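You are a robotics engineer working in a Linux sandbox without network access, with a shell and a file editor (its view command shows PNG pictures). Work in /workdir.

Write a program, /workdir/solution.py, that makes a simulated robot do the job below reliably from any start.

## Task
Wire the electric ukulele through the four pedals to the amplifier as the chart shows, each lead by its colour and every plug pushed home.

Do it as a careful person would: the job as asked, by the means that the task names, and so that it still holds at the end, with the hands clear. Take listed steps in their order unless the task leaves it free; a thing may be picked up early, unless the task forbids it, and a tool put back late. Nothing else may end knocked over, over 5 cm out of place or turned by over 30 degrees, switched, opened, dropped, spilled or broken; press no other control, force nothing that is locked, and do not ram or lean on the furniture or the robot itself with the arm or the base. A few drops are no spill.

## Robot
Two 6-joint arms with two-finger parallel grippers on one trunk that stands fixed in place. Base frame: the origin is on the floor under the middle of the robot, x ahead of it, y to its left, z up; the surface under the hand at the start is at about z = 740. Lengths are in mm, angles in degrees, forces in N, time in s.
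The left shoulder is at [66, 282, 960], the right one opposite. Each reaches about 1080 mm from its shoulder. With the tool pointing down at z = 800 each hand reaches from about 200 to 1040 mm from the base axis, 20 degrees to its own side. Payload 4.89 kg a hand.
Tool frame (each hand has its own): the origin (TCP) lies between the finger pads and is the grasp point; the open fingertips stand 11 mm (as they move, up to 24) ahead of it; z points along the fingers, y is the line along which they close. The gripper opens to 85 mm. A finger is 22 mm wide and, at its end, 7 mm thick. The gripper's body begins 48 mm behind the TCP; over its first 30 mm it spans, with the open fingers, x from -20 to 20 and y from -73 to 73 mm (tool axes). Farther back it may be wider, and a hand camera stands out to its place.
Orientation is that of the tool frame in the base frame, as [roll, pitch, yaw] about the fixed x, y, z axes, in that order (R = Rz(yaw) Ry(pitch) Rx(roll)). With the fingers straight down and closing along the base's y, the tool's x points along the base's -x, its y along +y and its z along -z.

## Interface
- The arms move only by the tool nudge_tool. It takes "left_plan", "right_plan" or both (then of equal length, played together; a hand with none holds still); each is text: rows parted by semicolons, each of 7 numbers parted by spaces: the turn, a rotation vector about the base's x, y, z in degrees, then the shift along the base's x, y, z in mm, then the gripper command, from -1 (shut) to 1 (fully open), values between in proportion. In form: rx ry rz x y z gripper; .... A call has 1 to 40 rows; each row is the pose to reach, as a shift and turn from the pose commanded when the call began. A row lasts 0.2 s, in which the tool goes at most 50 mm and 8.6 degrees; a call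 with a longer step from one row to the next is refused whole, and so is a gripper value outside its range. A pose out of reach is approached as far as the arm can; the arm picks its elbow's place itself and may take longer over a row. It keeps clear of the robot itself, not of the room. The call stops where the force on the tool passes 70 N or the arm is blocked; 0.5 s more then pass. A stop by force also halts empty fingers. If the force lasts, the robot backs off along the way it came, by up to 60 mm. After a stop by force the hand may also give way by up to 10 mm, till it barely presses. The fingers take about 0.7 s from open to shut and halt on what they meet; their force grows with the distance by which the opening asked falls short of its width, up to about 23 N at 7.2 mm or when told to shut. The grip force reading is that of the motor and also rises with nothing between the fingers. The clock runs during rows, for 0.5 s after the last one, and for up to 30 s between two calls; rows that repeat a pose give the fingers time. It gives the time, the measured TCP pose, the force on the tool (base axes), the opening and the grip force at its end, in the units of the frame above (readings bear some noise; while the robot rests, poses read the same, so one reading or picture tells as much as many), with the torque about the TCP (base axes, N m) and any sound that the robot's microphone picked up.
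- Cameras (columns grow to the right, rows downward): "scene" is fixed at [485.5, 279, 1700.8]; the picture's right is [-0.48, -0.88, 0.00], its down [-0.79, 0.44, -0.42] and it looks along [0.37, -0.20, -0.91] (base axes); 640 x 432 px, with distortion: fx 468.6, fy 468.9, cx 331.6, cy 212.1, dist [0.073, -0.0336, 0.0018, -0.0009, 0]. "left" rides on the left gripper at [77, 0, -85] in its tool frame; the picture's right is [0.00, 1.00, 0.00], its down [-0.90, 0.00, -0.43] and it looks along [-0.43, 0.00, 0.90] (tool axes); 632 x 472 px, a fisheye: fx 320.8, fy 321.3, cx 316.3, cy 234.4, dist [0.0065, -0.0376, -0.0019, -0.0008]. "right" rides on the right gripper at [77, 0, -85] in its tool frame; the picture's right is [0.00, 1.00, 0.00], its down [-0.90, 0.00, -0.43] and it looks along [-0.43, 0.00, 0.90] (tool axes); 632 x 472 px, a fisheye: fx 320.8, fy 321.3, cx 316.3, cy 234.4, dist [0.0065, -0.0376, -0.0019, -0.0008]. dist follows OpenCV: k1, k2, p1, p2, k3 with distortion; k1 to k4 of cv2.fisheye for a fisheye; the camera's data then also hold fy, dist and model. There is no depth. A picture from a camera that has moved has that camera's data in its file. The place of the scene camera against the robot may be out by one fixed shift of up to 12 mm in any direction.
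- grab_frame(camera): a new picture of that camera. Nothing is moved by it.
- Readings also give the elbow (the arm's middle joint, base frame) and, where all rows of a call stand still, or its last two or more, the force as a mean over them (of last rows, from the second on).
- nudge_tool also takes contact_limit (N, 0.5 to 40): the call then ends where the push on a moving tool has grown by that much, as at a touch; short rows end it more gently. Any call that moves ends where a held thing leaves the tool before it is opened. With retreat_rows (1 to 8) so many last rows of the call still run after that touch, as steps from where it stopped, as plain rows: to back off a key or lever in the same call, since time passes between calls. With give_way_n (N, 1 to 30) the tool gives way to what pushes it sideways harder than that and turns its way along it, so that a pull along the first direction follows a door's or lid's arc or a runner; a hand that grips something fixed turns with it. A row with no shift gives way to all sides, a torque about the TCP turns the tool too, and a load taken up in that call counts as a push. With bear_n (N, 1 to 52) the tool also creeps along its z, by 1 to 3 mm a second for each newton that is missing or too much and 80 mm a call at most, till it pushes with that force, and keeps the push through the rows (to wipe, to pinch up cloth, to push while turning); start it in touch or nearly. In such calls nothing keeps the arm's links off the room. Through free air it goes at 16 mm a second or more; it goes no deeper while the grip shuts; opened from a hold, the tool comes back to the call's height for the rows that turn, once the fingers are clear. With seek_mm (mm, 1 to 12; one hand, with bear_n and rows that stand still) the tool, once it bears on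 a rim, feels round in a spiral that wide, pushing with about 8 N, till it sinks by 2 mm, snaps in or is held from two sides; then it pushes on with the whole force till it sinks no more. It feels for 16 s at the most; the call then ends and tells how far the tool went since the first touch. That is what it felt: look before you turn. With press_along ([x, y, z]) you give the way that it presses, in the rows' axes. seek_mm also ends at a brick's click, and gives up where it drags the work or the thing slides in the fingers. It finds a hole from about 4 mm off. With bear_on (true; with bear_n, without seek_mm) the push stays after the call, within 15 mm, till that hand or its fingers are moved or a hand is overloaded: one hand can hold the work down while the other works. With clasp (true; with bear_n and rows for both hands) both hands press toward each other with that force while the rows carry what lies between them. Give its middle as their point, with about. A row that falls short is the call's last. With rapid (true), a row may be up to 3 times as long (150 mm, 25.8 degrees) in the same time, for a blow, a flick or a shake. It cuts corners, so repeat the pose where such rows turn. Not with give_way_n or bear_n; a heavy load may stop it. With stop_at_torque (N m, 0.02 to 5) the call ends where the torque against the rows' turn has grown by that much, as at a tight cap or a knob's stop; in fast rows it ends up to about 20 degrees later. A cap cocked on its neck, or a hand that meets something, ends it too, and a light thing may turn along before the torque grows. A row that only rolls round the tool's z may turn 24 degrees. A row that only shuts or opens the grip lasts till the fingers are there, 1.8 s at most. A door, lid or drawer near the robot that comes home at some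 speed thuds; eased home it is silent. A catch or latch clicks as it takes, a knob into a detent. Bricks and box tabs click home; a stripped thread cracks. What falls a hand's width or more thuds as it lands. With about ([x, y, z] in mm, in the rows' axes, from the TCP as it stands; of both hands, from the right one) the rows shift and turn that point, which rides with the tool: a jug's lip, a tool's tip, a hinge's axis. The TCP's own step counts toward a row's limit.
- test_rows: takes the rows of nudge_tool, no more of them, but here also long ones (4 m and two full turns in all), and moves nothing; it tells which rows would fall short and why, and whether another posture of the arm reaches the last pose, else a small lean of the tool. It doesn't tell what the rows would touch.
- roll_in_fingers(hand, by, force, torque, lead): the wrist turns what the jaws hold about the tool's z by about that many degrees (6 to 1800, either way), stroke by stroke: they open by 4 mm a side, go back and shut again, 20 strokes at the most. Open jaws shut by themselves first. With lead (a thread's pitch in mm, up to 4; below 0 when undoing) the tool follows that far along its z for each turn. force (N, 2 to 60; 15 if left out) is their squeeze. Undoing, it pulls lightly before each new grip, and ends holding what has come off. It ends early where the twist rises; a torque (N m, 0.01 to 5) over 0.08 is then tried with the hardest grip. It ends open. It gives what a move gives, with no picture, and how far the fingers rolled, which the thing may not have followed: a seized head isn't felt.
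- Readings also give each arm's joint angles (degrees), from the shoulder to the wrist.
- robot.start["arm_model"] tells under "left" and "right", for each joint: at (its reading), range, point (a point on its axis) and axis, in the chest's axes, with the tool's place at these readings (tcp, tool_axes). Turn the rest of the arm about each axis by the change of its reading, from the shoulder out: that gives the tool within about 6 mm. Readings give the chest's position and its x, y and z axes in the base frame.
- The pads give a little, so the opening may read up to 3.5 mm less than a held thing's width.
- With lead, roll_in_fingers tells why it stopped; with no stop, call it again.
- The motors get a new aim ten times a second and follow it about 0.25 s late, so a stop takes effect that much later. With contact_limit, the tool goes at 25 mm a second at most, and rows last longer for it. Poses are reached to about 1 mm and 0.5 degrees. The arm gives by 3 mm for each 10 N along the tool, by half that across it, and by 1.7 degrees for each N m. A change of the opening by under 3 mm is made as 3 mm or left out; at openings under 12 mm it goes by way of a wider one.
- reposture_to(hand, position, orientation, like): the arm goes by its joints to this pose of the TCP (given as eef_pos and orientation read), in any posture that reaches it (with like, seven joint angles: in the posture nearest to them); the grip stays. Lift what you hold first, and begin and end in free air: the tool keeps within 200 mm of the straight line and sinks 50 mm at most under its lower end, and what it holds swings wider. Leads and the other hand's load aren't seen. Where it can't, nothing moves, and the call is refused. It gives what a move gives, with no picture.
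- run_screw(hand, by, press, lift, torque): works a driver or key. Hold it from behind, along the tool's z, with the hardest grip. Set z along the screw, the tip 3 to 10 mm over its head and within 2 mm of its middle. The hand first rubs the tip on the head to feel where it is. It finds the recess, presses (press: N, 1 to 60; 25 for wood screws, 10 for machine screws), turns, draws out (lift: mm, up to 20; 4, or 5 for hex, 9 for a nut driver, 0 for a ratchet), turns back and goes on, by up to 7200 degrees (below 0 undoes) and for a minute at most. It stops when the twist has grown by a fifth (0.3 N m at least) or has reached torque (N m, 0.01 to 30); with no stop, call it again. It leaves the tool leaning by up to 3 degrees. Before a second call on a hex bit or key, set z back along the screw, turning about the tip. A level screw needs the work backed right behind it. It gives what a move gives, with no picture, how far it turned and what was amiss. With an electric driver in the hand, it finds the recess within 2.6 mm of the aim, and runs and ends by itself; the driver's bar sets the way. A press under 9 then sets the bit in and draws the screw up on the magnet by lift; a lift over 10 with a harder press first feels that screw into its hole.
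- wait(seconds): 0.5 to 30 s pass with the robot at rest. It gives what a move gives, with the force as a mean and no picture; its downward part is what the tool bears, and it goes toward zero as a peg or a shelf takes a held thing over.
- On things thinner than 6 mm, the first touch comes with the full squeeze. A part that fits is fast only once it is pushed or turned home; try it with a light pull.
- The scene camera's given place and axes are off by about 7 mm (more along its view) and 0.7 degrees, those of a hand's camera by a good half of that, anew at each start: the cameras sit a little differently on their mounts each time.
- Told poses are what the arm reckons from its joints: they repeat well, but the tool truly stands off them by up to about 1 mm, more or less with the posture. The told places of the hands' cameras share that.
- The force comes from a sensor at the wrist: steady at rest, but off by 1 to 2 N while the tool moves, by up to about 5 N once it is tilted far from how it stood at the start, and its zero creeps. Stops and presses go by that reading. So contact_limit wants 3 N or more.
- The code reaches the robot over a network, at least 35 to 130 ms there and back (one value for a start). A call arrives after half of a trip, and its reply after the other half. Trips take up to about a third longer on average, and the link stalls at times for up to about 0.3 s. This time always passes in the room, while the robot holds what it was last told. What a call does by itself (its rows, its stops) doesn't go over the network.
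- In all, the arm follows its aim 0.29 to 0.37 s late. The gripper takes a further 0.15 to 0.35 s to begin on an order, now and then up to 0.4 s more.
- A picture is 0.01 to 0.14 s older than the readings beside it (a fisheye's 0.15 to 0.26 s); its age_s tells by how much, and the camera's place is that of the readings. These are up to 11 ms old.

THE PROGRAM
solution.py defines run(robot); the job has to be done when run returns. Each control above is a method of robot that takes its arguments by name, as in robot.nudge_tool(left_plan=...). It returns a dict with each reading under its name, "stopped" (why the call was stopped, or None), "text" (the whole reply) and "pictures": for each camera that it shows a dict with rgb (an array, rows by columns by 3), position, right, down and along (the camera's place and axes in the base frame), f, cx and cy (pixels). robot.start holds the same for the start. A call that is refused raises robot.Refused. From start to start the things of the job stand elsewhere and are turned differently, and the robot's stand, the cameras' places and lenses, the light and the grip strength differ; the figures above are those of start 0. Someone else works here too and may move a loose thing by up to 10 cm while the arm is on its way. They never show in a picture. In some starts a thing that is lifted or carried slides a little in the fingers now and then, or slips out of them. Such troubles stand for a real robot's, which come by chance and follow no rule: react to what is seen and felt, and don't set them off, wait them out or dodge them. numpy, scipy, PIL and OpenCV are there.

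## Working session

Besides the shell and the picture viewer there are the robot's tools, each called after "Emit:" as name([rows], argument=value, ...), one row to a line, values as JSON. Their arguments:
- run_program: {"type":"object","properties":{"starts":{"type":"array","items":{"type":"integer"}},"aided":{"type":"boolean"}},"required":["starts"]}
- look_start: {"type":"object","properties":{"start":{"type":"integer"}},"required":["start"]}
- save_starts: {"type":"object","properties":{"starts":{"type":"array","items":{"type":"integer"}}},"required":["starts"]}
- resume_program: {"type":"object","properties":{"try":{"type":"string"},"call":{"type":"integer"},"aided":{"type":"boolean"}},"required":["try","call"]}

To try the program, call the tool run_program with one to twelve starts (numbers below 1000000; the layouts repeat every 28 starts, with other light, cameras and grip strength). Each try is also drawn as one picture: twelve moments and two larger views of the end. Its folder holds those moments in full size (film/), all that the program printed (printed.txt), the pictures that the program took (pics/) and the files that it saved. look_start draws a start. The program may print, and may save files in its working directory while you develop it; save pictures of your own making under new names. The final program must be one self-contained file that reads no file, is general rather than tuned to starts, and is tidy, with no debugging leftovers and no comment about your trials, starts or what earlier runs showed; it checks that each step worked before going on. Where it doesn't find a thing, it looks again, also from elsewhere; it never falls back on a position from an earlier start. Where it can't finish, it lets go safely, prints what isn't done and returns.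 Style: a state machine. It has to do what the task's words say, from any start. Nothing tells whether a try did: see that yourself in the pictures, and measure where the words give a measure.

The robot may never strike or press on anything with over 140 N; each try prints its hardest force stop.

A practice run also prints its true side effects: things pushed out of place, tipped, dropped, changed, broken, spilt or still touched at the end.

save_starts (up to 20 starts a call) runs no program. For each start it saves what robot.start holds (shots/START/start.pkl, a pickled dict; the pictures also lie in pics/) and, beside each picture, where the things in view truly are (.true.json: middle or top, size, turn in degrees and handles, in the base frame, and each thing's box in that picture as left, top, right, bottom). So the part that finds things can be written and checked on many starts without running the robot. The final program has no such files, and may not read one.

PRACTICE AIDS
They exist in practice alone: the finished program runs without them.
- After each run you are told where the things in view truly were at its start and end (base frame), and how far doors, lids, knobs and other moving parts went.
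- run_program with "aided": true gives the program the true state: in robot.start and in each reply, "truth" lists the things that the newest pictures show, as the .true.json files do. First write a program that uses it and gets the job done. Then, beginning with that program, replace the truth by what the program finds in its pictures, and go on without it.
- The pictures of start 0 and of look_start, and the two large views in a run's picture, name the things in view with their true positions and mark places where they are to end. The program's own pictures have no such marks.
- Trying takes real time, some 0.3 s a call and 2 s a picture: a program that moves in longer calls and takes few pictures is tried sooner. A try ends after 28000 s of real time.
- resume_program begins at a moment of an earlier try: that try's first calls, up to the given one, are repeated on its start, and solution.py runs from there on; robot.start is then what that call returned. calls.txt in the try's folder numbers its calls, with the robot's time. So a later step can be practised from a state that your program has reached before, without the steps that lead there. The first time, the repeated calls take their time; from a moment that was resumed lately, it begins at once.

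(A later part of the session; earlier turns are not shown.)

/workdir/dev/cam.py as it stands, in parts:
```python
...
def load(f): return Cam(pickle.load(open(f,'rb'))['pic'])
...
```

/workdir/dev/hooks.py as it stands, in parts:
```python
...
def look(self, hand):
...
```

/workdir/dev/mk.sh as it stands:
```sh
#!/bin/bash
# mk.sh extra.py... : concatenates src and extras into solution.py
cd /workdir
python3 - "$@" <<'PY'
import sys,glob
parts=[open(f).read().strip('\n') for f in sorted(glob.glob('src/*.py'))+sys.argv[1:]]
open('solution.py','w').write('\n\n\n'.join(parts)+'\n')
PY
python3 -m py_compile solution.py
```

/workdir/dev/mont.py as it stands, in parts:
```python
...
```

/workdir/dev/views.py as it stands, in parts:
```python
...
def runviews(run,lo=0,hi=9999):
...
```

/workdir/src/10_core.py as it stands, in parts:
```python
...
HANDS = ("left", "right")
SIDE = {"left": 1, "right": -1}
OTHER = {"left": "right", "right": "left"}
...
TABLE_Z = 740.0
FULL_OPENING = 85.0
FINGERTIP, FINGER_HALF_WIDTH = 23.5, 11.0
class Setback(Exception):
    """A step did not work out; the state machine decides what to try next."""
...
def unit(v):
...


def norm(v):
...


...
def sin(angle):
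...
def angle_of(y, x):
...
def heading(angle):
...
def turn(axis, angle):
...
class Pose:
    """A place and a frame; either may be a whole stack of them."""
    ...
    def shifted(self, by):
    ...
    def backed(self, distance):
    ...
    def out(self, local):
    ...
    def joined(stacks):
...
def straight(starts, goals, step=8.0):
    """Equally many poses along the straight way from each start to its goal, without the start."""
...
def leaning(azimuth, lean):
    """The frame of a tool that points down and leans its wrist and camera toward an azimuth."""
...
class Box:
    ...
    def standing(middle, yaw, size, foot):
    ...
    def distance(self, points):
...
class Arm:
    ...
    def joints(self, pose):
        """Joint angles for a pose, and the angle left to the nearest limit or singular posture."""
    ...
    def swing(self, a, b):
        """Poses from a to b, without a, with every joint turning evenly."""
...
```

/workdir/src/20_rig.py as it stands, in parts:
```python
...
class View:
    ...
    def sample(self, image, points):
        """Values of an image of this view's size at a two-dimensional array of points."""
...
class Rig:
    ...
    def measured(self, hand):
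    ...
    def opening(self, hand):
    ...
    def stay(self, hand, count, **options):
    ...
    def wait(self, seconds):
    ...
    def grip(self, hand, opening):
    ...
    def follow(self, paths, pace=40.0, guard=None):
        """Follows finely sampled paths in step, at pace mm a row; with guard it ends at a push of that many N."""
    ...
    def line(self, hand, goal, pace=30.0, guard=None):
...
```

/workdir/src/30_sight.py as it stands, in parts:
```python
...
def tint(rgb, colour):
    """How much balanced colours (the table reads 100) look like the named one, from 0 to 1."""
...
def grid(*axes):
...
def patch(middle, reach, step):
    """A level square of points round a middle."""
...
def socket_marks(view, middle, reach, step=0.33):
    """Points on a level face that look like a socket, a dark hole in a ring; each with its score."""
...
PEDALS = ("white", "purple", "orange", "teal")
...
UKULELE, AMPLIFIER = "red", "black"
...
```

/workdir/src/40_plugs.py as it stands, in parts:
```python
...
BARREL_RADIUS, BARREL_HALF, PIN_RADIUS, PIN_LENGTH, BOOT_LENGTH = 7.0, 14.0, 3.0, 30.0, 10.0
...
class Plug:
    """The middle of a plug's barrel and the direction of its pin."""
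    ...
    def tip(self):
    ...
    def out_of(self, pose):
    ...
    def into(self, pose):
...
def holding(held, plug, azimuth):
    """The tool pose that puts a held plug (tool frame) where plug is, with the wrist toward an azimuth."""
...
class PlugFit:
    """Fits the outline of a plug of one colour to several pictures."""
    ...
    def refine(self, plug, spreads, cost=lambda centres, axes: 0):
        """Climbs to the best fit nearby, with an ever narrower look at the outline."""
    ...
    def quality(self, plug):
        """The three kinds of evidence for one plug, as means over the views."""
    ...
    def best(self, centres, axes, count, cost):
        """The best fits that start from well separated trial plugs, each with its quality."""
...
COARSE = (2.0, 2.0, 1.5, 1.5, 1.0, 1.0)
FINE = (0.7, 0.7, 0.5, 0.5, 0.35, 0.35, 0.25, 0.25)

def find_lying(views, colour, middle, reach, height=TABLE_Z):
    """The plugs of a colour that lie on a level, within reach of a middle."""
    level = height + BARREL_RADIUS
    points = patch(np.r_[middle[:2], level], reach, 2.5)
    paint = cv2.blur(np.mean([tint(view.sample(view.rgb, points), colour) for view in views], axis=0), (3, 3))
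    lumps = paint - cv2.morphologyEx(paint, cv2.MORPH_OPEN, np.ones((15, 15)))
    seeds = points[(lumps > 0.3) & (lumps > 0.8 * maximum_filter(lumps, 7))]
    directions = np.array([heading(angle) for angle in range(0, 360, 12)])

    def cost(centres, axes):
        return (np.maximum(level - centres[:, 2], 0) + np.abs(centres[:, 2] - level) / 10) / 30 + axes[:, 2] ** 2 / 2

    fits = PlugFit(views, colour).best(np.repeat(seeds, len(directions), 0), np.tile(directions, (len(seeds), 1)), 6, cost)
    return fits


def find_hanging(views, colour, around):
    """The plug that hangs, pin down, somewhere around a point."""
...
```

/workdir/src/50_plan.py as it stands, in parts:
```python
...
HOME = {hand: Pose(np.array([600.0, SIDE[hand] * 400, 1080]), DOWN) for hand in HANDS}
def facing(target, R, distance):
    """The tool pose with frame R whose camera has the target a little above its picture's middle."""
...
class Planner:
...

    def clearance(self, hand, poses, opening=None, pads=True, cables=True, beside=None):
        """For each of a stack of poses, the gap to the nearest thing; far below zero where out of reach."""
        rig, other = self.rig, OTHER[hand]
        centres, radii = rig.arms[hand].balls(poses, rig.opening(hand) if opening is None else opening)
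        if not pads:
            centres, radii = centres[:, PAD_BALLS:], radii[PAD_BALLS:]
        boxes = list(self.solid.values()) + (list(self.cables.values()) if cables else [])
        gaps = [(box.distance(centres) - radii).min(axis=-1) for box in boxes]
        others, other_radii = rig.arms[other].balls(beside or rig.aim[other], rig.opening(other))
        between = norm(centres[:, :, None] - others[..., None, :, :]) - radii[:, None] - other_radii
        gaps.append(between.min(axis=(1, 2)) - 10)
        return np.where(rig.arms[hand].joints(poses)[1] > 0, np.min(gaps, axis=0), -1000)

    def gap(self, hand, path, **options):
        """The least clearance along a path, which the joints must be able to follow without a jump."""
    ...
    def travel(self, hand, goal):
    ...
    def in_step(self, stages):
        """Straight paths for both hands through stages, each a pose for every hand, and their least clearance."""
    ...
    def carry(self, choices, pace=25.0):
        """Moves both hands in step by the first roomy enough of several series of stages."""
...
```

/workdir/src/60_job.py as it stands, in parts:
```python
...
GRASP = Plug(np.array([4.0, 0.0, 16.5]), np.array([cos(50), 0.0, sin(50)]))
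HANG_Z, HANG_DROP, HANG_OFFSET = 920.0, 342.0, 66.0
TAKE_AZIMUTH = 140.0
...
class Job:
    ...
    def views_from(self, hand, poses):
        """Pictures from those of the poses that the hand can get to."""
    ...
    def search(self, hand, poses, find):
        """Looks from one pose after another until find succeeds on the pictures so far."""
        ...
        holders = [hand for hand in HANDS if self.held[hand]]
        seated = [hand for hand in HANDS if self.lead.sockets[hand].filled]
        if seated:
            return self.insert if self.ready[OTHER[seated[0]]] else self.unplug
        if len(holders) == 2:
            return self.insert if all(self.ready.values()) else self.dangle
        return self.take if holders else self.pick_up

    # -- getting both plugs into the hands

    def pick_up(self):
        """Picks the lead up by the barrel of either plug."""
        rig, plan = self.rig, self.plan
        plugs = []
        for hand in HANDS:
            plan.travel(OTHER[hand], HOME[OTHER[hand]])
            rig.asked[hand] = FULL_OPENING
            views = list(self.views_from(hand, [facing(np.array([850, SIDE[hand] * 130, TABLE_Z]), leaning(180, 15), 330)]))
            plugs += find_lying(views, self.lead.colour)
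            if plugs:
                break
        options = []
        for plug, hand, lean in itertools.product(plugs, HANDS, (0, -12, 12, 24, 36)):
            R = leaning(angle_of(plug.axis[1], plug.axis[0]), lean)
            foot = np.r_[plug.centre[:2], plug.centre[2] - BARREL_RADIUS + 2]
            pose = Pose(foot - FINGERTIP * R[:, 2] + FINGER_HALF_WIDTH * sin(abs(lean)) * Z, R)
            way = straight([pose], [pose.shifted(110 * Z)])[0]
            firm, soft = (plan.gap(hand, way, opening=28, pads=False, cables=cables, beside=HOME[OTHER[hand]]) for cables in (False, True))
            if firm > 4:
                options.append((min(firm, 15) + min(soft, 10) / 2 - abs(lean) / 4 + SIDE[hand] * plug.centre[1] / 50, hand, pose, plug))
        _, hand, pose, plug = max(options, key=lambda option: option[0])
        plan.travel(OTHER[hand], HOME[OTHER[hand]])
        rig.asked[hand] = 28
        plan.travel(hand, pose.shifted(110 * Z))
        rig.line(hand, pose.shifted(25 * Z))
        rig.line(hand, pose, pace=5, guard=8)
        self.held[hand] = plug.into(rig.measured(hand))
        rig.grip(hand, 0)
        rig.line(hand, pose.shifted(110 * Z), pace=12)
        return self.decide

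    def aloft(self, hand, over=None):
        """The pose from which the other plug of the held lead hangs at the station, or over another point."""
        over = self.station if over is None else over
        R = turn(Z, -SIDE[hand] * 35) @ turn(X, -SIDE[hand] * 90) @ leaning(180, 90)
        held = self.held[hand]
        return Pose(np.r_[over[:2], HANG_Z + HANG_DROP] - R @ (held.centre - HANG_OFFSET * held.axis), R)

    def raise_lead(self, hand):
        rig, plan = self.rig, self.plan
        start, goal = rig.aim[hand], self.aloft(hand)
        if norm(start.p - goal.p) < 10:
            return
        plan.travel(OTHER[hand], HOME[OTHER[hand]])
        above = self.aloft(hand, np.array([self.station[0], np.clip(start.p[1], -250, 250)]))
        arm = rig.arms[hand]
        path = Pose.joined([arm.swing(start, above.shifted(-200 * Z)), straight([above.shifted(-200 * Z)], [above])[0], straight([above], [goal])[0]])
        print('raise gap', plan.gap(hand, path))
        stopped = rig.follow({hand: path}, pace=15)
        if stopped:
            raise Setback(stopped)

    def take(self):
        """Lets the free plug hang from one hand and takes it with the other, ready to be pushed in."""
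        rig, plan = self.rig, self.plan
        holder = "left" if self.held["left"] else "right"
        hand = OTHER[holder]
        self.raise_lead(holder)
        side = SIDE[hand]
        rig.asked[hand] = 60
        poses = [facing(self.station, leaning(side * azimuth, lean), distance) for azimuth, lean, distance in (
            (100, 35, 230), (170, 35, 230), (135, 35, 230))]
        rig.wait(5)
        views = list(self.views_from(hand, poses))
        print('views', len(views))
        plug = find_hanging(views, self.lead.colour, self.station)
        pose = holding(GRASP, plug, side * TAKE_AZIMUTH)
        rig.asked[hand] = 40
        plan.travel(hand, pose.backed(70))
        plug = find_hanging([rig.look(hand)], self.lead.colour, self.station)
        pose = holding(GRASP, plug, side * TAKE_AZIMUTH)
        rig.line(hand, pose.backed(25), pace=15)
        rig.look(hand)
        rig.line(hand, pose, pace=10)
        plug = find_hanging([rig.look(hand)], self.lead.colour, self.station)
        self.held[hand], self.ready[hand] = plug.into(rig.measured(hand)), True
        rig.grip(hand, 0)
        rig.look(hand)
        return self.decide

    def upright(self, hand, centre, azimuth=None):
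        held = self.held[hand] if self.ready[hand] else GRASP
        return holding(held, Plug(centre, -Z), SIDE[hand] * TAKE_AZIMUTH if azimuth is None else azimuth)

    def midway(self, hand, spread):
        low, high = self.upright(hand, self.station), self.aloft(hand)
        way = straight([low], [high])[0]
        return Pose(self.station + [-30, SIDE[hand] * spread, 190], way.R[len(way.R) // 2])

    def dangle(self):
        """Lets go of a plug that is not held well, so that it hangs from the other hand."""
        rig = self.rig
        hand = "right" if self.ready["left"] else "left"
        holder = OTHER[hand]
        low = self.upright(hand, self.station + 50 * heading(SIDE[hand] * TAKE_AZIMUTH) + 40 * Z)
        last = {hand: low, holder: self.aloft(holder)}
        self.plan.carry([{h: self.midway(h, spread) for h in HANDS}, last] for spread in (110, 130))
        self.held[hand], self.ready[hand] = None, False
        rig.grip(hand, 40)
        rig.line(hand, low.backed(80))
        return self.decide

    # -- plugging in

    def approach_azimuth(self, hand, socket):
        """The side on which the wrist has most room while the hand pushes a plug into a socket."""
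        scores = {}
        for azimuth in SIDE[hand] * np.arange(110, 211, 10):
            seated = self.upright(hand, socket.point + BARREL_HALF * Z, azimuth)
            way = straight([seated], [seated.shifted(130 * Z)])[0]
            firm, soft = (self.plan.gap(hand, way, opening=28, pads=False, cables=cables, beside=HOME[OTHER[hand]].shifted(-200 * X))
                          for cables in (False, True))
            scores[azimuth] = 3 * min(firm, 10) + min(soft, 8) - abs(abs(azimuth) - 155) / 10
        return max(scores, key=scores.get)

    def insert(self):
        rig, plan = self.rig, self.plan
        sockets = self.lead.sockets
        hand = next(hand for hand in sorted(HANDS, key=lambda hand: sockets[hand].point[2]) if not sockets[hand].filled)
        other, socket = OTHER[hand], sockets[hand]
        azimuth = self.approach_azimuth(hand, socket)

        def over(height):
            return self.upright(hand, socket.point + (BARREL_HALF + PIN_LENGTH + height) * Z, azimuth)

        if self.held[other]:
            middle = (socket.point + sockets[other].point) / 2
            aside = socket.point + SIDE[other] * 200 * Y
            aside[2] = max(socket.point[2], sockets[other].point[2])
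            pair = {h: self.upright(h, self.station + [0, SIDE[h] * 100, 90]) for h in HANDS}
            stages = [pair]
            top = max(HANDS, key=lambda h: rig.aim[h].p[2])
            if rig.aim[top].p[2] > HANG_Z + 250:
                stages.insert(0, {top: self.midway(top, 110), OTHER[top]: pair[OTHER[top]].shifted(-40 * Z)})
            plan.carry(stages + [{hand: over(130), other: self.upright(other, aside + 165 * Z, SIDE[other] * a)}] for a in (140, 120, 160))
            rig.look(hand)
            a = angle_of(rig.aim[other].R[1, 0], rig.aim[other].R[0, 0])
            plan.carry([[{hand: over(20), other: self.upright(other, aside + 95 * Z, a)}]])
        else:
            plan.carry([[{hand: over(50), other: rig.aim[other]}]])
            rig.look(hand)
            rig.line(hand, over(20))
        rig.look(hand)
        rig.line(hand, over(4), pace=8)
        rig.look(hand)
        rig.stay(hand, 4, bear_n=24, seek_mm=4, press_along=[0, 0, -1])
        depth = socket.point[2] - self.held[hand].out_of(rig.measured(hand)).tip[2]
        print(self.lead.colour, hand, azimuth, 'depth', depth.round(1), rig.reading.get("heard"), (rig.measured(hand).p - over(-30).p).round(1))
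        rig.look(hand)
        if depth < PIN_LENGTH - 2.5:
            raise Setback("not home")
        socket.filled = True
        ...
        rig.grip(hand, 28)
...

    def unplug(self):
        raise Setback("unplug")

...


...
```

View /tmp/a.png

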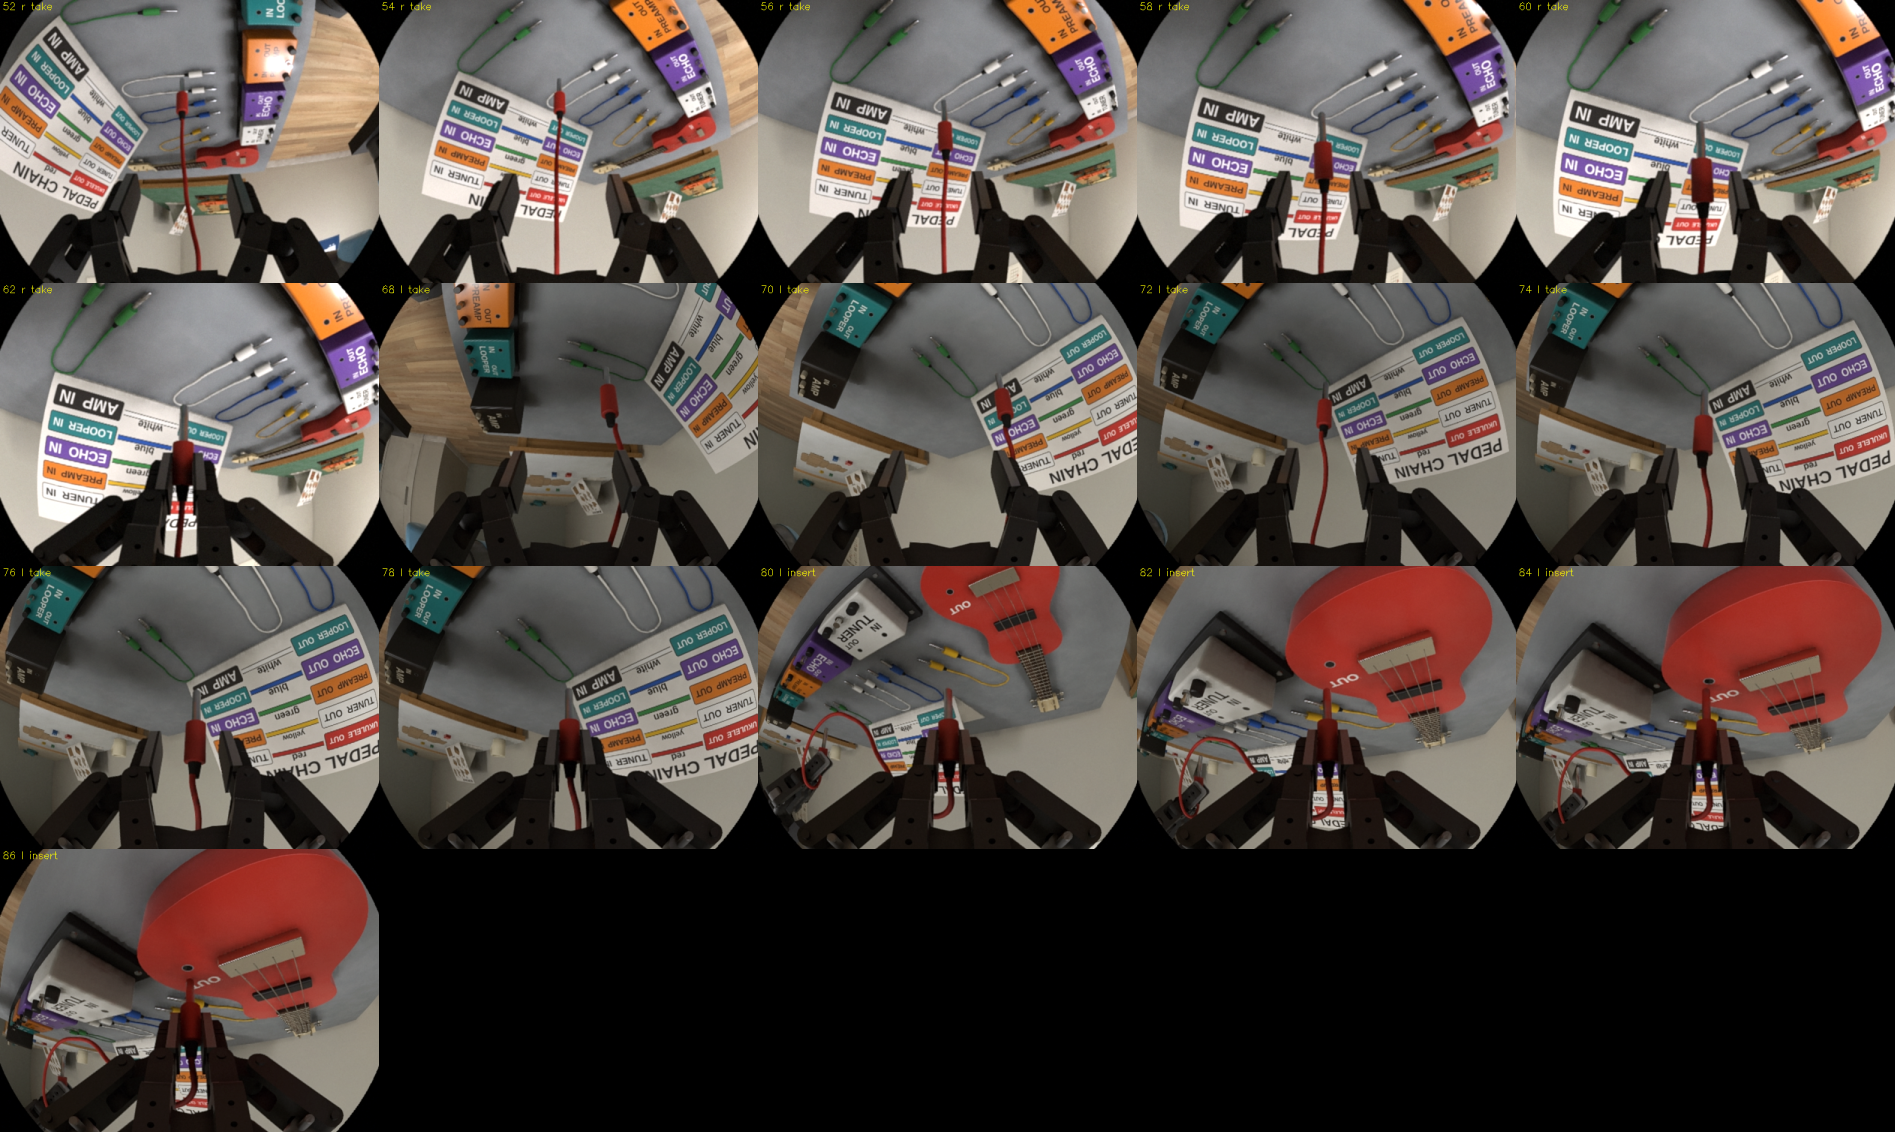

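```bash
cd /workdir/dev; cat > /tmp/t7.py <<'EOF'
from views import *
import time
V={v.call:v for v in runviews('012_start3')}
for v in V.values():
    if 52<=v.call<=78:
        print(v.call,[(t['centre'],t['tilt'],t['yaw']) for t in v.truth if t['name']=='red plug'], v.eye.p.round())
for calls in ([52],[52,54],[52,54,56],[52,54,56,58,60],[68,70],[68,70,72],[72,74,76],[68,72,74,76]):
    t0=time.time()
    fits=find_hanging([V[c] for c in calls],'red',np.array([828,0,920.]) if calls[0]<60 else np.array([828,30,940.]))
    print(calls,round(time.time()-t0,1))
    for p,q in fits[:3]: print('    ',p.centre.round(1),(p.centre+10*p.axis).round(1),p.axis.round(3),q.round(2))
EOF
python3 /tmp/t7.py 2>&1 || PYTHONPATH=. python3 /tmp/t7.py
```

```text
Traceback (most recent call last):
  File "/tmp/t7.py", line 1, in <module>
    from views import *
ModuleNotFoundError: No module named 'views'Traceback (most recent call last):
  File "/tmp/t7.py", line 1, in <module>
    from views import *
  File "/workdir/dev/views.py", line 1, in <module>
    import pickle,glob,numpy as np,cv2
ModuleNotFoundError: No module named 'cv2'
```

```bash
cd /workdir/dev; echo $PYTHONPATH; cat > /workdir/dev/py <<'EOF'
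#!/bin/bash
cd /workdir/dev; PYTHONPATH=$PYTHONPATH:/workdir/dev exec python3 "$@"
EOF
chmod +x /workdir/dev/py; /workdir/dev/py /tmp/t7.py
```

```text
52 [([785.0, -62.0, 1261.0], 90, 155.0), ([835.0, -3.0, 904.0], 2, -139.0)] [ 793. -173. 1065.]
54 [([785.0, -63.0, 1261.0], 90, 155.0), ([836.0, -7.0, 903.0], 2, -140.0)] [ 701. -120. 1065.]
56 [([785.0, -62.0, 1261.0], 90, 155.0), ([836.0, -7.0, 903.0], 2, -140.0)] [ 704. -111.  994.]
58 [([785.0, -62.0, 1261.0], 90, 154.0), ([836.0, -7.0, 903.0], 2, -140.0)] [726. -92. 959.]
60 [([785.0, -63.0, 1261.0], 90, 154.0), ([836.0, -7.0, 903.0], 2, -140.0)] [739. -82. 940.]
62 [([785.0, -63.0, 1261.0], 90, 154.0), ([837.0, -8.0, 903.0], 1, -141.0)] [739. -82. 940.]
68 [([864.0, 51.0, 967.0], 13, 99.0), ([851.0, 73.0, 1262.0], 90, 166.0)] [ 799.  174. 1068.]
70 [([837.0, 61.0, 964.0], 9, 103.0), ([851.0, 73.0, 1262.0], 90, 166.0)] [ 705.  126. 1068.]
72 [([829.0, 63.0, 964.0], 8, 104.0), ([851.0, 73.0, 1262.0], 90, 166.0)] [ 708.  169. 1059.]
74 [([826.0, 65.0, 964.0], 7, 104.0), ([851.0, 73.0, 1262.0], 90, 166.0)] [ 722.  153. 1024.]
76 [([830.0, 65.0, 964.0], 8, 103.0), ([851.0, 73.0, 1262.0], 90, 166.0)] [ 735.  143. 1005.]
78 [([831.0, 62.0, 964.0], 8, 104.0), ([851.0, 73.0, 1262.0], 90, 166.0)] [ 735.  143. 1005.]
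[52] 0.2
     [835.6   2.9 908.4] [835.7   2.4 898.4] [ 0.015 -0.055 -0.998] [0.5 1.  1. ]
     [837.9  12.2 899.8] [837.9  10.8 889.8] [-0.003 -0.134 -0.991] [0.5 1.  1. ]
     [833.2  -6.8 917.6] [833.6  -6.5 907.6] [ 0.037  0.037 -0.999] [0.5 1.  1. ]
[52, 54] 0.2
     [833.2  -6.9 915.5] [833.5  -7.3 905.5] [ 0.024 -0.039 -0.999] [0.51 1.   0.98]
     [833.4  -6.6 915.2] [833.6  -7.  905.3] [ 0.023 -0.042 -0.999] [0.51 1.   0.98]
[52, 54, 56] 0.3
     [833.7  -6.4 914. ] [834.   -6.7 904. ] [ 0.026 -0.034 -0.999] [0.53 1.   1.  ]
     [833.7  -6.4 913.9] [834.   -6.7 903.9] [ 0.026 -0.035 -0.999] [0.53 1.   1.  ]
[52, 54, 56, 58, 60] 0.5
     [834.1  -6.1 913.1] [834.3  -6.6 903.1] [ 0.018 -0.043 -0.999] [0.59 1.   1.  ]
     [834.3  -6.  913. ] [834.4  -6.4 903. ] [ 0.017 -0.044 -0.999] [0.59 1.   1.  ]
[68, 70] 0.2
     [ 857.7   59.3 1011.9] [ 856.6   59.9 1002. ] [-0.115  0.057 -0.992] [0.31 0.17 0.93]
     [ 856.4   58.6 1005.4] [855.7  59.4 995.5] [-0.077  0.079 -0.994] [0.31 0.17 0.91]
[68, 70, 72] 0.1
[72, 74, 76] 0.6
     [837.3  60.1 970.6] [838.8  60.6 960.7] [ 0.152  0.045 -0.987] [0.35 0.9  0.89]
     [827.6  68.4 972. ] [828.6  69.3 962.1] [ 0.099  0.092 -0.991] [0.35 0.89 0.9 ]
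     [841.6  56.7 968.3] [842.7  57.9 958.4] [ 0.11   0.123 -0.986] [0.33 0.9  0.86]
[68, 72, 74, 76] 0.5
     [861.5  38.  958.4] [861.9  39.4 948.5] [ 0.041  0.147 -0.988] [0.3  1.   0.81]
     [862.7  36.5 958.5] [862.6  38.4 948.7] [-0.004  0.195 -0.981] [0.31 1.   0.79]
     [869.4  31.8 953.1] [870.   33.4 943.2] [ 0.061  0.153 -0.986] [0.25 0.98 0.85]
```

```bash
cd /workdir; python3 - <<'EOF'
s=open('src/40_plugs.py').read()
i=s.index('def find_lying')
s=s[:i]+'''def plausible(fits):
    """The plugs among fits that show a sharp outline, a coloured barrel and a dark boot, each once."""
    plugs = []
    for plug, (sharp, painted, dark) in fits:
        if sharp > 0.28 and painted > 0.5 and dark > 0.2 and all(norm(plug.centre - p.centre) > 11 for p in plugs):
            plugs.append(plug)
    return plugs


def find_lying(views, colour, middle, reach, hidden):
    """The plugs of a colour that lie on the table within reach of a middle, the clearest first."""
    level = TABLE_Z + BARREL_RADIUS
    points = patch(np.r_[middle[:2], level], reach, 2.5)
    paint = cv2.blur(np.mean([tint(view.sample(view.rgb, points), colour) for view in views], axis=0), (3, 3))
    lumps = paint - cv2.morphologyEx(paint, cv2.MORPH_OPEN, np.ones((15, 15)))
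    seeds = points[(lumps > 0.3) & (lumps > 0.8 * maximum_filter(lumps, 7))]
    for view in views:
        seeds = seeds[~hidden(view.eye.p, seeds)]
    directions = np.array([heading(angle) for angle in range(0, 360, 12)])

    def cost(centres, axes):
        return (np.maximum(level - centres[:, 2], 0) + np.abs(centres[:, 2] - level) / 10) / 30 + axes[:, 2] ** 2 / 2

    trials = np.repeat(seeds, len(directions), 0), np.tile(directions, (len(seeds), 1))
    return plausible(PlugFit(views, colour).best(*trials, 6, cost))


def find_hanging(views, colour, around):
    """The plug that hangs, pin down, somewhere around a point."""
    fit = PlugFit(views, colour)
    span = np.arange(-100, 100, 2.5)
    boots = around + grid(span, span, np.arange(-30, 110, 2.5)).reshape(len(span) ** 2, -1, 3)
    dark = np.min([view.sample(cv2.blur(layers[2], (3, 3)), boots) for view, layers in zip(views, fit.layers)], axis=0)
    centres = boots[dark > 0.6][:30000] - (BARREL_HALF + BOOT_LENGTH / 2) * Z
    if len(centres):
        painted = np.min([view.sample(layers[1], centres[:, None]) for view, layers in zip(views, fit.layers)], axis=0)
        centres = centres[painted[:, 0] > 0.3]
    plugs = plausible(fit.best(centres, np.tile(-Z, (len(centres), 1)), 6, lambda centres, axes: (1 + axes[:, 2]) / 2))
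    if len(views) < 2 or not plugs:
        raise Setback(f"the hanging {colour} plug is not seen")
    return plugs[0]


def close_to(plug, leeway):
    """A cost for fits that stray from a plug; it decides only what the pictures leave open."""
    return lambda centres, axes: (norm(centres - plug.centre) ** 2 + norm(30 * (axes - plug.axis)) ** 2) / leeway ** 2 / 100
'''
open('src/40_plugs.py','w').write(s)

s=open('src/50_plan.py').read()
s=s.replace('''    def clearance(self,''','''    def hidden(self, eye, points):
        """Which of the points an eye cannot see for the chart, a pedal or the amplifier."""
        sight = points[:, None] + np.linspace(0.02, 0.8, 40)[:, None] * (eye - points)[:, None]
        return np.any([self.solid[name].distance(sight).min(axis=-1) < 6
                       for name in PEDALS + (AMPLIFIER, "chart")], axis=0)

    def clearance(self,''')
open('src/50_plan.py','w').write(s)

s=open('src/60_job.py').read()
i=s.index('    # -- getting both plugs into the hands'); j=s.index('    def unplug(self):')
s=s[:i]+'''    # -- getting both plugs into the hands

    def pinches(self, plug, hands):
        """Ways to pinch a lying plug's barrel from above as (merit, hand, pose), the best first."""
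        options = []
        for hand, lean in itertools.product(hands, (0, -12, 12, 24, 36)):
            R = leaning(angle_of(plug.axis[1], plug.axis[0]), lean)
            foot = np.r_[plug.centre[:2], max(plug.centre[2] - BARREL_RADIUS, TABLE_Z) + 2]
            pose = Pose(foot - FINGERTIP * R[:, 2] + FINGER_HALF_WIDTH * sin(abs(lean)) * Z, R)
            way = straight([pose], [pose.shifted(110 * Z)])[0]
            firm, soft = (self.plan.gap(hand, way, opening=28, pads=False, cables=cables, beside=HOME[OTHER[hand]])
                          for cables in (False, True))
            if firm > 4:
                merit = min(firm, 15) + min(soft, 10) / 2 - abs(lean) / 4 + SIDE[hand] * plug.centre[1] / 50
                options.append((merit, hand, pose))
        return sorted(options, key=lambda option: -option[0])

    def pick_up(self):
        """Picks the lead up by the barrel of either plug."""
        rig, plan, colour = self.rig, self.plan, self.lead.colour
        options = []
        for hand in sorted(HANDS, key=lambda hand: -rig.aim[hand].p[0]):
            plan.travel(OTHER[hand], HOME[OTHER[hand]])
            rig.asked[hand] = FULL_OPENING
            middle = np.array([850, SIDE[hand] * 130, TABLE_Z])
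            for view in self.views_from(hand, [facing(middle, leaning(180, 15), 330)]):
                for plug in find_lying([view], colour, middle, 330, plan.hidden):
                    options += [option + (plug,) for option in self.pinches(plug, HANDS)[:1]]
            if len(options) > 1:
                break
        if not options:
            raise Setback(f"no {colour} plug is seen where a hand can take it")
        _, hand, pose, plug = max(options, key=lambda option: option[0])
        plan.travel(OTHER[hand], HOME[OTHER[hand]])
        rig.asked[hand] = 28
        for height in (110, 40):
            if height > 100:
                plan.travel(hand, pose.shifted(height * Z))
            else:
                rig.line(hand, pose.shifted(height * Z))
            plugs = find_lying([rig.look(hand)], colour, plug.centre, 25, plan.hidden)
            options = self.pinches(plugs[0], [hand]) if plugs else []
            if not options:
                raise Setback(f"the {colour} plug is no longer where it lay")
            plug, pose = plugs[0], options[0][2]
        rig.line(hand, pose.shifted(18 * Z))
        rig.line(hand, pose, pace=5, guard=8)
        self.held[hand] = plug.into(rig.measured(hand))
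        rig.grip(hand, 0)
        rig.line(hand, pose.shifted(110 * Z), pace=12)
        rig.look(hand)
        return self.decide

    def aloft(self, hand, over=None):
        """The pose from which the other plug of the held lead hangs at the station, or over another point."""
        over = self.station if over is None else over
        R = turn(Z, -SIDE[hand] * 35) @ turn(X, SIDE[hand] * 90) @ leaning(180, 90)
        held = self.held[hand]
        return Pose(np.r_[over[:2], HANG_Z + HANG_DROP] - R @ (held.centre - HANG_OFFSET * held.axis), R)

    def raise_lead(self, hand):
        rig, plan = self.rig, self.plan
        start, goal = rig.aim[hand], self.aloft(hand)
        if norm(start.p - goal.p) < 10:
            return
        plan.travel(OTHER[hand], HOME[OTHER[hand]])
        above = self.aloft(hand, np.array([self.station[0], np.clip(start.p[1], -250, 250)]))
        arm = rig.arms[hand]
        path = Pose.joined([arm.swing(start, above.shifted(-200 * Z)), straight([above.shifted(-200 * Z)], [above])[0], straight([above], [goal])[0]])
        print('raise gap', plan.gap(hand, path))
        stopped = rig.follow({hand: path}, pace=15)
        if stopped:
            raise Setback(stopped)

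    def take(self):
        """Lets the free plug hang from one hand and takes it with the other, ready to be pushed in."""
        rig, plan, colour = self.rig, self.plan, self.lead.colour
        holder = "left" if self.held["left"] else "right"
        hand = OTHER[holder]
        self.raise_lead(holder)
        side = SIDE[hand]
        rig.asked[hand] = 44
        poses = [facing(self.station, leaning(side * azimuth, lean), 230)
                 for azimuth, lean in ((140, 35), (100, 35), (120, 50), (155, 25))]
        plan.travel(hand, poses[0])
        rig.wait(5)
        plug = self.search(hand, poses, lambda views: find_hanging(views, colour, self.station))
        for _ in range(3):
            rough = plug
            poses = [holding(GRASP, plug, side * azimuth).backed(60) for azimuth in (90, TAKE_AZIMUTH)]
            views = list(self.views_from(hand, poses))
            plug = PlugFit(views, colour).refine(plug, COARSE + FINE)
            print('   moved', len(views), (plug.tip - rough.tip).round(1), plug.centre.round(1), plug.axis.round(3))
            if norm(plug.centre - rough.centre) < 4:
                break
            rig.wait(4)
        rig.line(hand, holding(GRASP, plug, side * TAKE_AZIMUTH), pace=12)
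        views.append(rig.look(hand))
        plug = PlugFit(views, colour).refine(plug, FINE)
        held = plug.into(rig.measured(hand))
        print('   held', held.centre.round(1), held.axis.round(3))
        self.held[hand], self.ready[hand] = Plug(held.centre * [1, 0, 1], unit(held.axis * [1, 0, 1])), True
        rig.grip(hand, 0)
        self.check_hold(hand)
        return self.decide

    def check_hold(self, hand):
        view = self.rig.look(hand)
        plug = self.held[hand].out_of(view.tool)
        fit = PlugFit([view], self.lead.colour)
        seen = fit.refine(plug, COARSE[2:] + FINE, close_to(plug, 2.0))
        held = seen.into(view.tool)
        print('   hold', hand, round(self.rig.opening(hand), 1), (held.centre - self.held[hand].centre).round(1), (held.tip - self.held[hand].tip).round(1), fit.quality(seen).round(2))
        return view

    def upright(self, hand, centre, azimuth=None):
        held = self.held[hand] if self.ready[hand] else GRASP
        return holding(held, Plug(centre, -Z), SIDE[hand] * TAKE_AZIMUTH if azimuth is None else azimuth)

    def midway(self, hand, spread):
        low, high = self.upright(hand, self.station), self.aloft(hand)
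        way = straight([low], [high])[0]
        return Pose(self.station + [-30, SIDE[hand] * spread, 190], way.R[len(way.R) // 2])

    def dangle(self):
        """Lets go of a plug that is not held well, so that it hangs from the other hand."""
        rig = self.rig
        hand = "right" if self.ready["left"] else "left"
        holder = OTHER[hand]
        low = self.upright(hand, self.station + 50 * heading(SIDE[hand] * TAKE_AZIMUTH) + 40 * Z)
        last = {hand: low, holder: self.aloft(holder)}
        self.plan.carry([{h: self.midway(h, spread) for h in HANDS}, last] for spread in (110, 130))
        self.held[hand], self.ready[hand] = None, False
        rig.grip(hand, 44)
        rig.line(hand, low.backed(80))
        return self.decide

    # -- plugging in

    def approach_azimuth(self, hand, socket):
        """The side on which the wrist has most room while the hand pushes a plug into a socket."""
        scores = {}
        for azimuth in SIDE[hand] * np.arange(110, 211, 10):
            seated = self.upright(hand, socket.point + BARREL_HALF * Z, azimuth)
            way = straight([seated], [seated.shifted(130 * Z)])[0]
            firm, soft = (self.plan.gap(hand, way, opening=28, pads=False, cables=cables, beside=HOME[OTHER[hand]].shifted(-200 * X))
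                          for cables in (False, True))
            scores[azimuth] = 3 * min(firm, 10) + min(soft, 8) - abs(abs(azimuth) - 155) / 10
        return max(scores, key=scores.get)

    def insert(self):
        rig, plan = self.rig, self.plan
        sockets = self.lead.sockets
        hand = next(hand for hand in sorted(HANDS, key=lambda hand: sockets[hand].point[2]) if not sockets[hand].filled)
        other, socket = OTHER[hand], sockets[hand]
        azimuth = self.approach_azimuth(hand, socket)

        def over(height):
            return self.upright(hand, socket.point + (BARREL_HALF + PIN_LENGTH + height) * Z, azimuth)

        if self.held[other]:
            aside = socket.point + SIDE[other] * 170 * Y + 40 * X
            aside[2] = max(socket.point[2], sockets[other].point[2])
            pair = {h: self.upright(h, self.station + [0, SIDE[h] * 85, 90]) for h in HANDS}
            stages = [pair]
            top = max(HANDS, key=lambda h: rig.aim[h].p[2])
            if rig.aim[top].p[2] > HANG_Z + 250:
                stages.insert(0, {top: self.midway(top, 110), OTHER[top]: pair[OTHER[top]].shifted(-40 * Z)})
            plan.carry(stages + [{hand: over(130), other: self.upright(other, aside + 175 * Z, SIDE[other] * a)}] for a in (140, 120, 160))
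            self.check_hold(hand)
            a = angle_of(rig.aim[other].R[1, 0], rig.aim[other].R[0, 0])
            plan.carry([[{hand: over(20), other: self.upright(other, aside + 115 * Z, a)}]])
        else:
            plan.carry([[{hand: over(60), other: rig.aim[other]}]])
            self.check_hold(hand)
            rig.line(hand, over(20))
        view = self.check_hold(hand)
        marks = socket_marks(view, socket.point, 6)
        print('   marks', [((mark - socket.point).round(1), round(score, 2)) for mark, score in marks])
        if marks:
            socket.point = marks[0][0]
        rig.line(hand, over(4), pace=8)
        miss = socket.point + 4 * Z - self.held[hand].out_of(rig.measured(hand)).tip
        rig.line(hand, rig.aim[hand].shifted(miss))
        rig.look(hand)
        rig.stay(hand, 4, bear_n=24, seek_mm=4, press_along=[0, 0, -1])
        depth = socket.point[2] - self.held[hand].out_of(rig.measured(hand)).tip[2]
        print('   pushed', self.lead.colour, hand, azimuth, 'miss', miss.round(1), 'depth', depth.round(1), rig.reading.get("heard"), (rig.measured(hand).p - over(-30).p).round(1))
        rig.look(hand)
        if depth < PIN_LENGTH - 2.5:
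            raise Setback("not home")
        socket.filled = True
        self.held[hand], self.ready[hand] = None, False
        rig.grip(hand, 28)
        rig.line(hand, rig.aim[hand].backed(50), pace=10)
        rig.line(hand, rig.aim[hand].shifted([-30, 0, 70]))
        key = (self.lead.colour, hand)
        plan.solid[key] = Box.standing(socket.point, 0, (14, 14, 42), socket.point[2])
        plan.travel(hand, HOME[hand])
        plan.cables[key] = Box.standing(socket.point - SIDE[hand] * 20 * Y, 0, (30, 60, 75), socket.point[2])
        if self.lead.wired:
            middle = (socket.point + sockets[other].point) / 2
            list(self.views_from(hand, [facing(middle, leaning(180, 0), 260), facing(middle, leaning(180, 35), 260)]))
        return self.decide

'''+s[j:]
open('src/60_job.py','w').write(s)
EOF
cat > dev/stub.py <<'EOF'
_find_hanging, _find_lying = find_hanging, find_lying
def true_plugs(view, colour):
    return [t for t in view.truth or [] if t['name'] == colour + ' plug']
def find_hanging(views, colour, near):
    ts = [t for t in true_plugs(views[-1], colour) if t['centre'][2] < 1100]
    try: p = _find_hanging(views, colour, near)
    except Setback:
        p = None
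        if len(views) < 2 or not ts: raise
    err = p and ts and (p.centre + 10 * p.axis - ts[0]['centre'])
    print('   true hanging', ts and (ts[0]['centre'], ts[0]['tilt']), 'err', np.round(err, 1) if p else 'MISSED')
    if ts and (p is None or norm(err) > 8):
        print('   AIDED'); return Plug(np.array(ts[0]['centre']) + 10 * Z, -Z)
    return p
def find_lying(views, colour, middle, reach, hidden):
    ps = _find_lying(views, colour, middle, reach, hidden)
    ts = [np.array(t['centre']) for t in true_plugs(views[-1], colour)]
    print('   lying err', [round(min([norm(p.centre + 10 * p.axis - t) for t in ts] or [-1]), 1) for p in ps])
    return ps
EOF
dev/mk.sh dev/stub.py dev/hooks.py
cat > /tmp/t8.py <<'EOF'
from views import *
import pickle
class U(pickle.Unpickler):
    def persistent_load(s,i): return None if i=='robot' else globals()[i]
job,name,calls=U(open(glob.glob('/workdir/runs/012_start3/s/0047*')[0],'rb')).load()
rig,plan=job.rig,job.plan
for hand in HANDS:
  for held in (Plug(np.array([0,0,18.]),X),GRASP):
    job.held[hand]=held
    for dx in (-30,0,32):
        P=job.aloft(hand,job.station+[dx,0,0]); print(hand,P.p.round(),[np.round(a) for a in rig.arms[hand].joints(P)])
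job.held={'left':Plug(np.array([0,0,18.]),X),'right':GRASP}; job.ready={'left':False,'right':True}
rig.reading['left_opening']=13;rig.reading['right_opening']=13
rig.aim={'left':job.aloft('left'),'right':job.upright('right',job.station)}
hand='left';holder='right'
low = job.upright(hand, job.station + 50 * heading(SIDE[hand] * TAKE_AZIMUTH) + 40 * Z)
last = {hand: low, holder: job.aloft(holder)}
for spread in (90,110,130):
    paths,g=plan.in_step([{h: job.midway(h, spread) for h in HANDS}, last])
    tails={h:paths[h].out(job.held[h].centre-24*job.held[h].axis) for h in HANDS}
    print(spread,g,norm(tails['left']-tails['right']).round()[::5])
EOF
dev/py /tmp/t8.py
```

```text
left [ 823.   64. 1262.] [array([  8.,  33.,  81., 203.,  63., -90.]), np.float64(45.0)]
left [ 853.   64. 1262.] [array([  8.,  36.,  74., 201.,  63., -90.]), np.float64(45.0)]
left [ 885.   64. 1262.] [array([  7.,  41.,  67., 198.,  62., -90.]), np.float64(44.0)]
left [ 850.   12. 1262.] [array([ 13.,  39.,  70., 199.,  68., -90.]), np.float64(50.0)]
left [ 880.   12. 1262.] [array([ 12.,  43.,  64., 196.,  67., -90.]), np.float64(49.0)]
left [ 912.   12. 1262.] [array([ 11.,  47.,  56., 193.,  66., -90.]), np.float64(42.0)]
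right [ 823.  -64. 1262.] [array([  8.,  33.,  81., 203.,  63., -90.]), np.float64(45.0)]
right [ 853.  -64. 1262.] [array([  8.,  36.,  74., 201.,  63., -90.]), np.float64(45.0)]
right [ 885.  -64. 1262.] [array([  7.,  41.,  67., 198.,  62., -90.]), np.float64(44.0)]
right [ 850.  -12. 1262.] [array([ 13.,  39.,  70., 199.,  68., -90.]), np.float64(50.0)]
right [ 880.  -12. 1262.] [array([ 12.,  43.,  64., 196.,  67., -90.]), np.float64(49.0)]
right [ 912.  -12. 1262.] [array([ 11.,  47.,  55., 193.,  66., -90.]), np.float64(41.0)]
90 92.40983025491397 [309. 250. 197. 155. 137. 140. 134. 158. 203. 257.]
110 106.45456378889321 [309. 255. 208. 176. 167. 185. 162. 165. 193. 238. 293.]
130 116.54889101241409 [310. 261. 222. 197. 194. 212. 204. 184. 187. 212. 253.]
```

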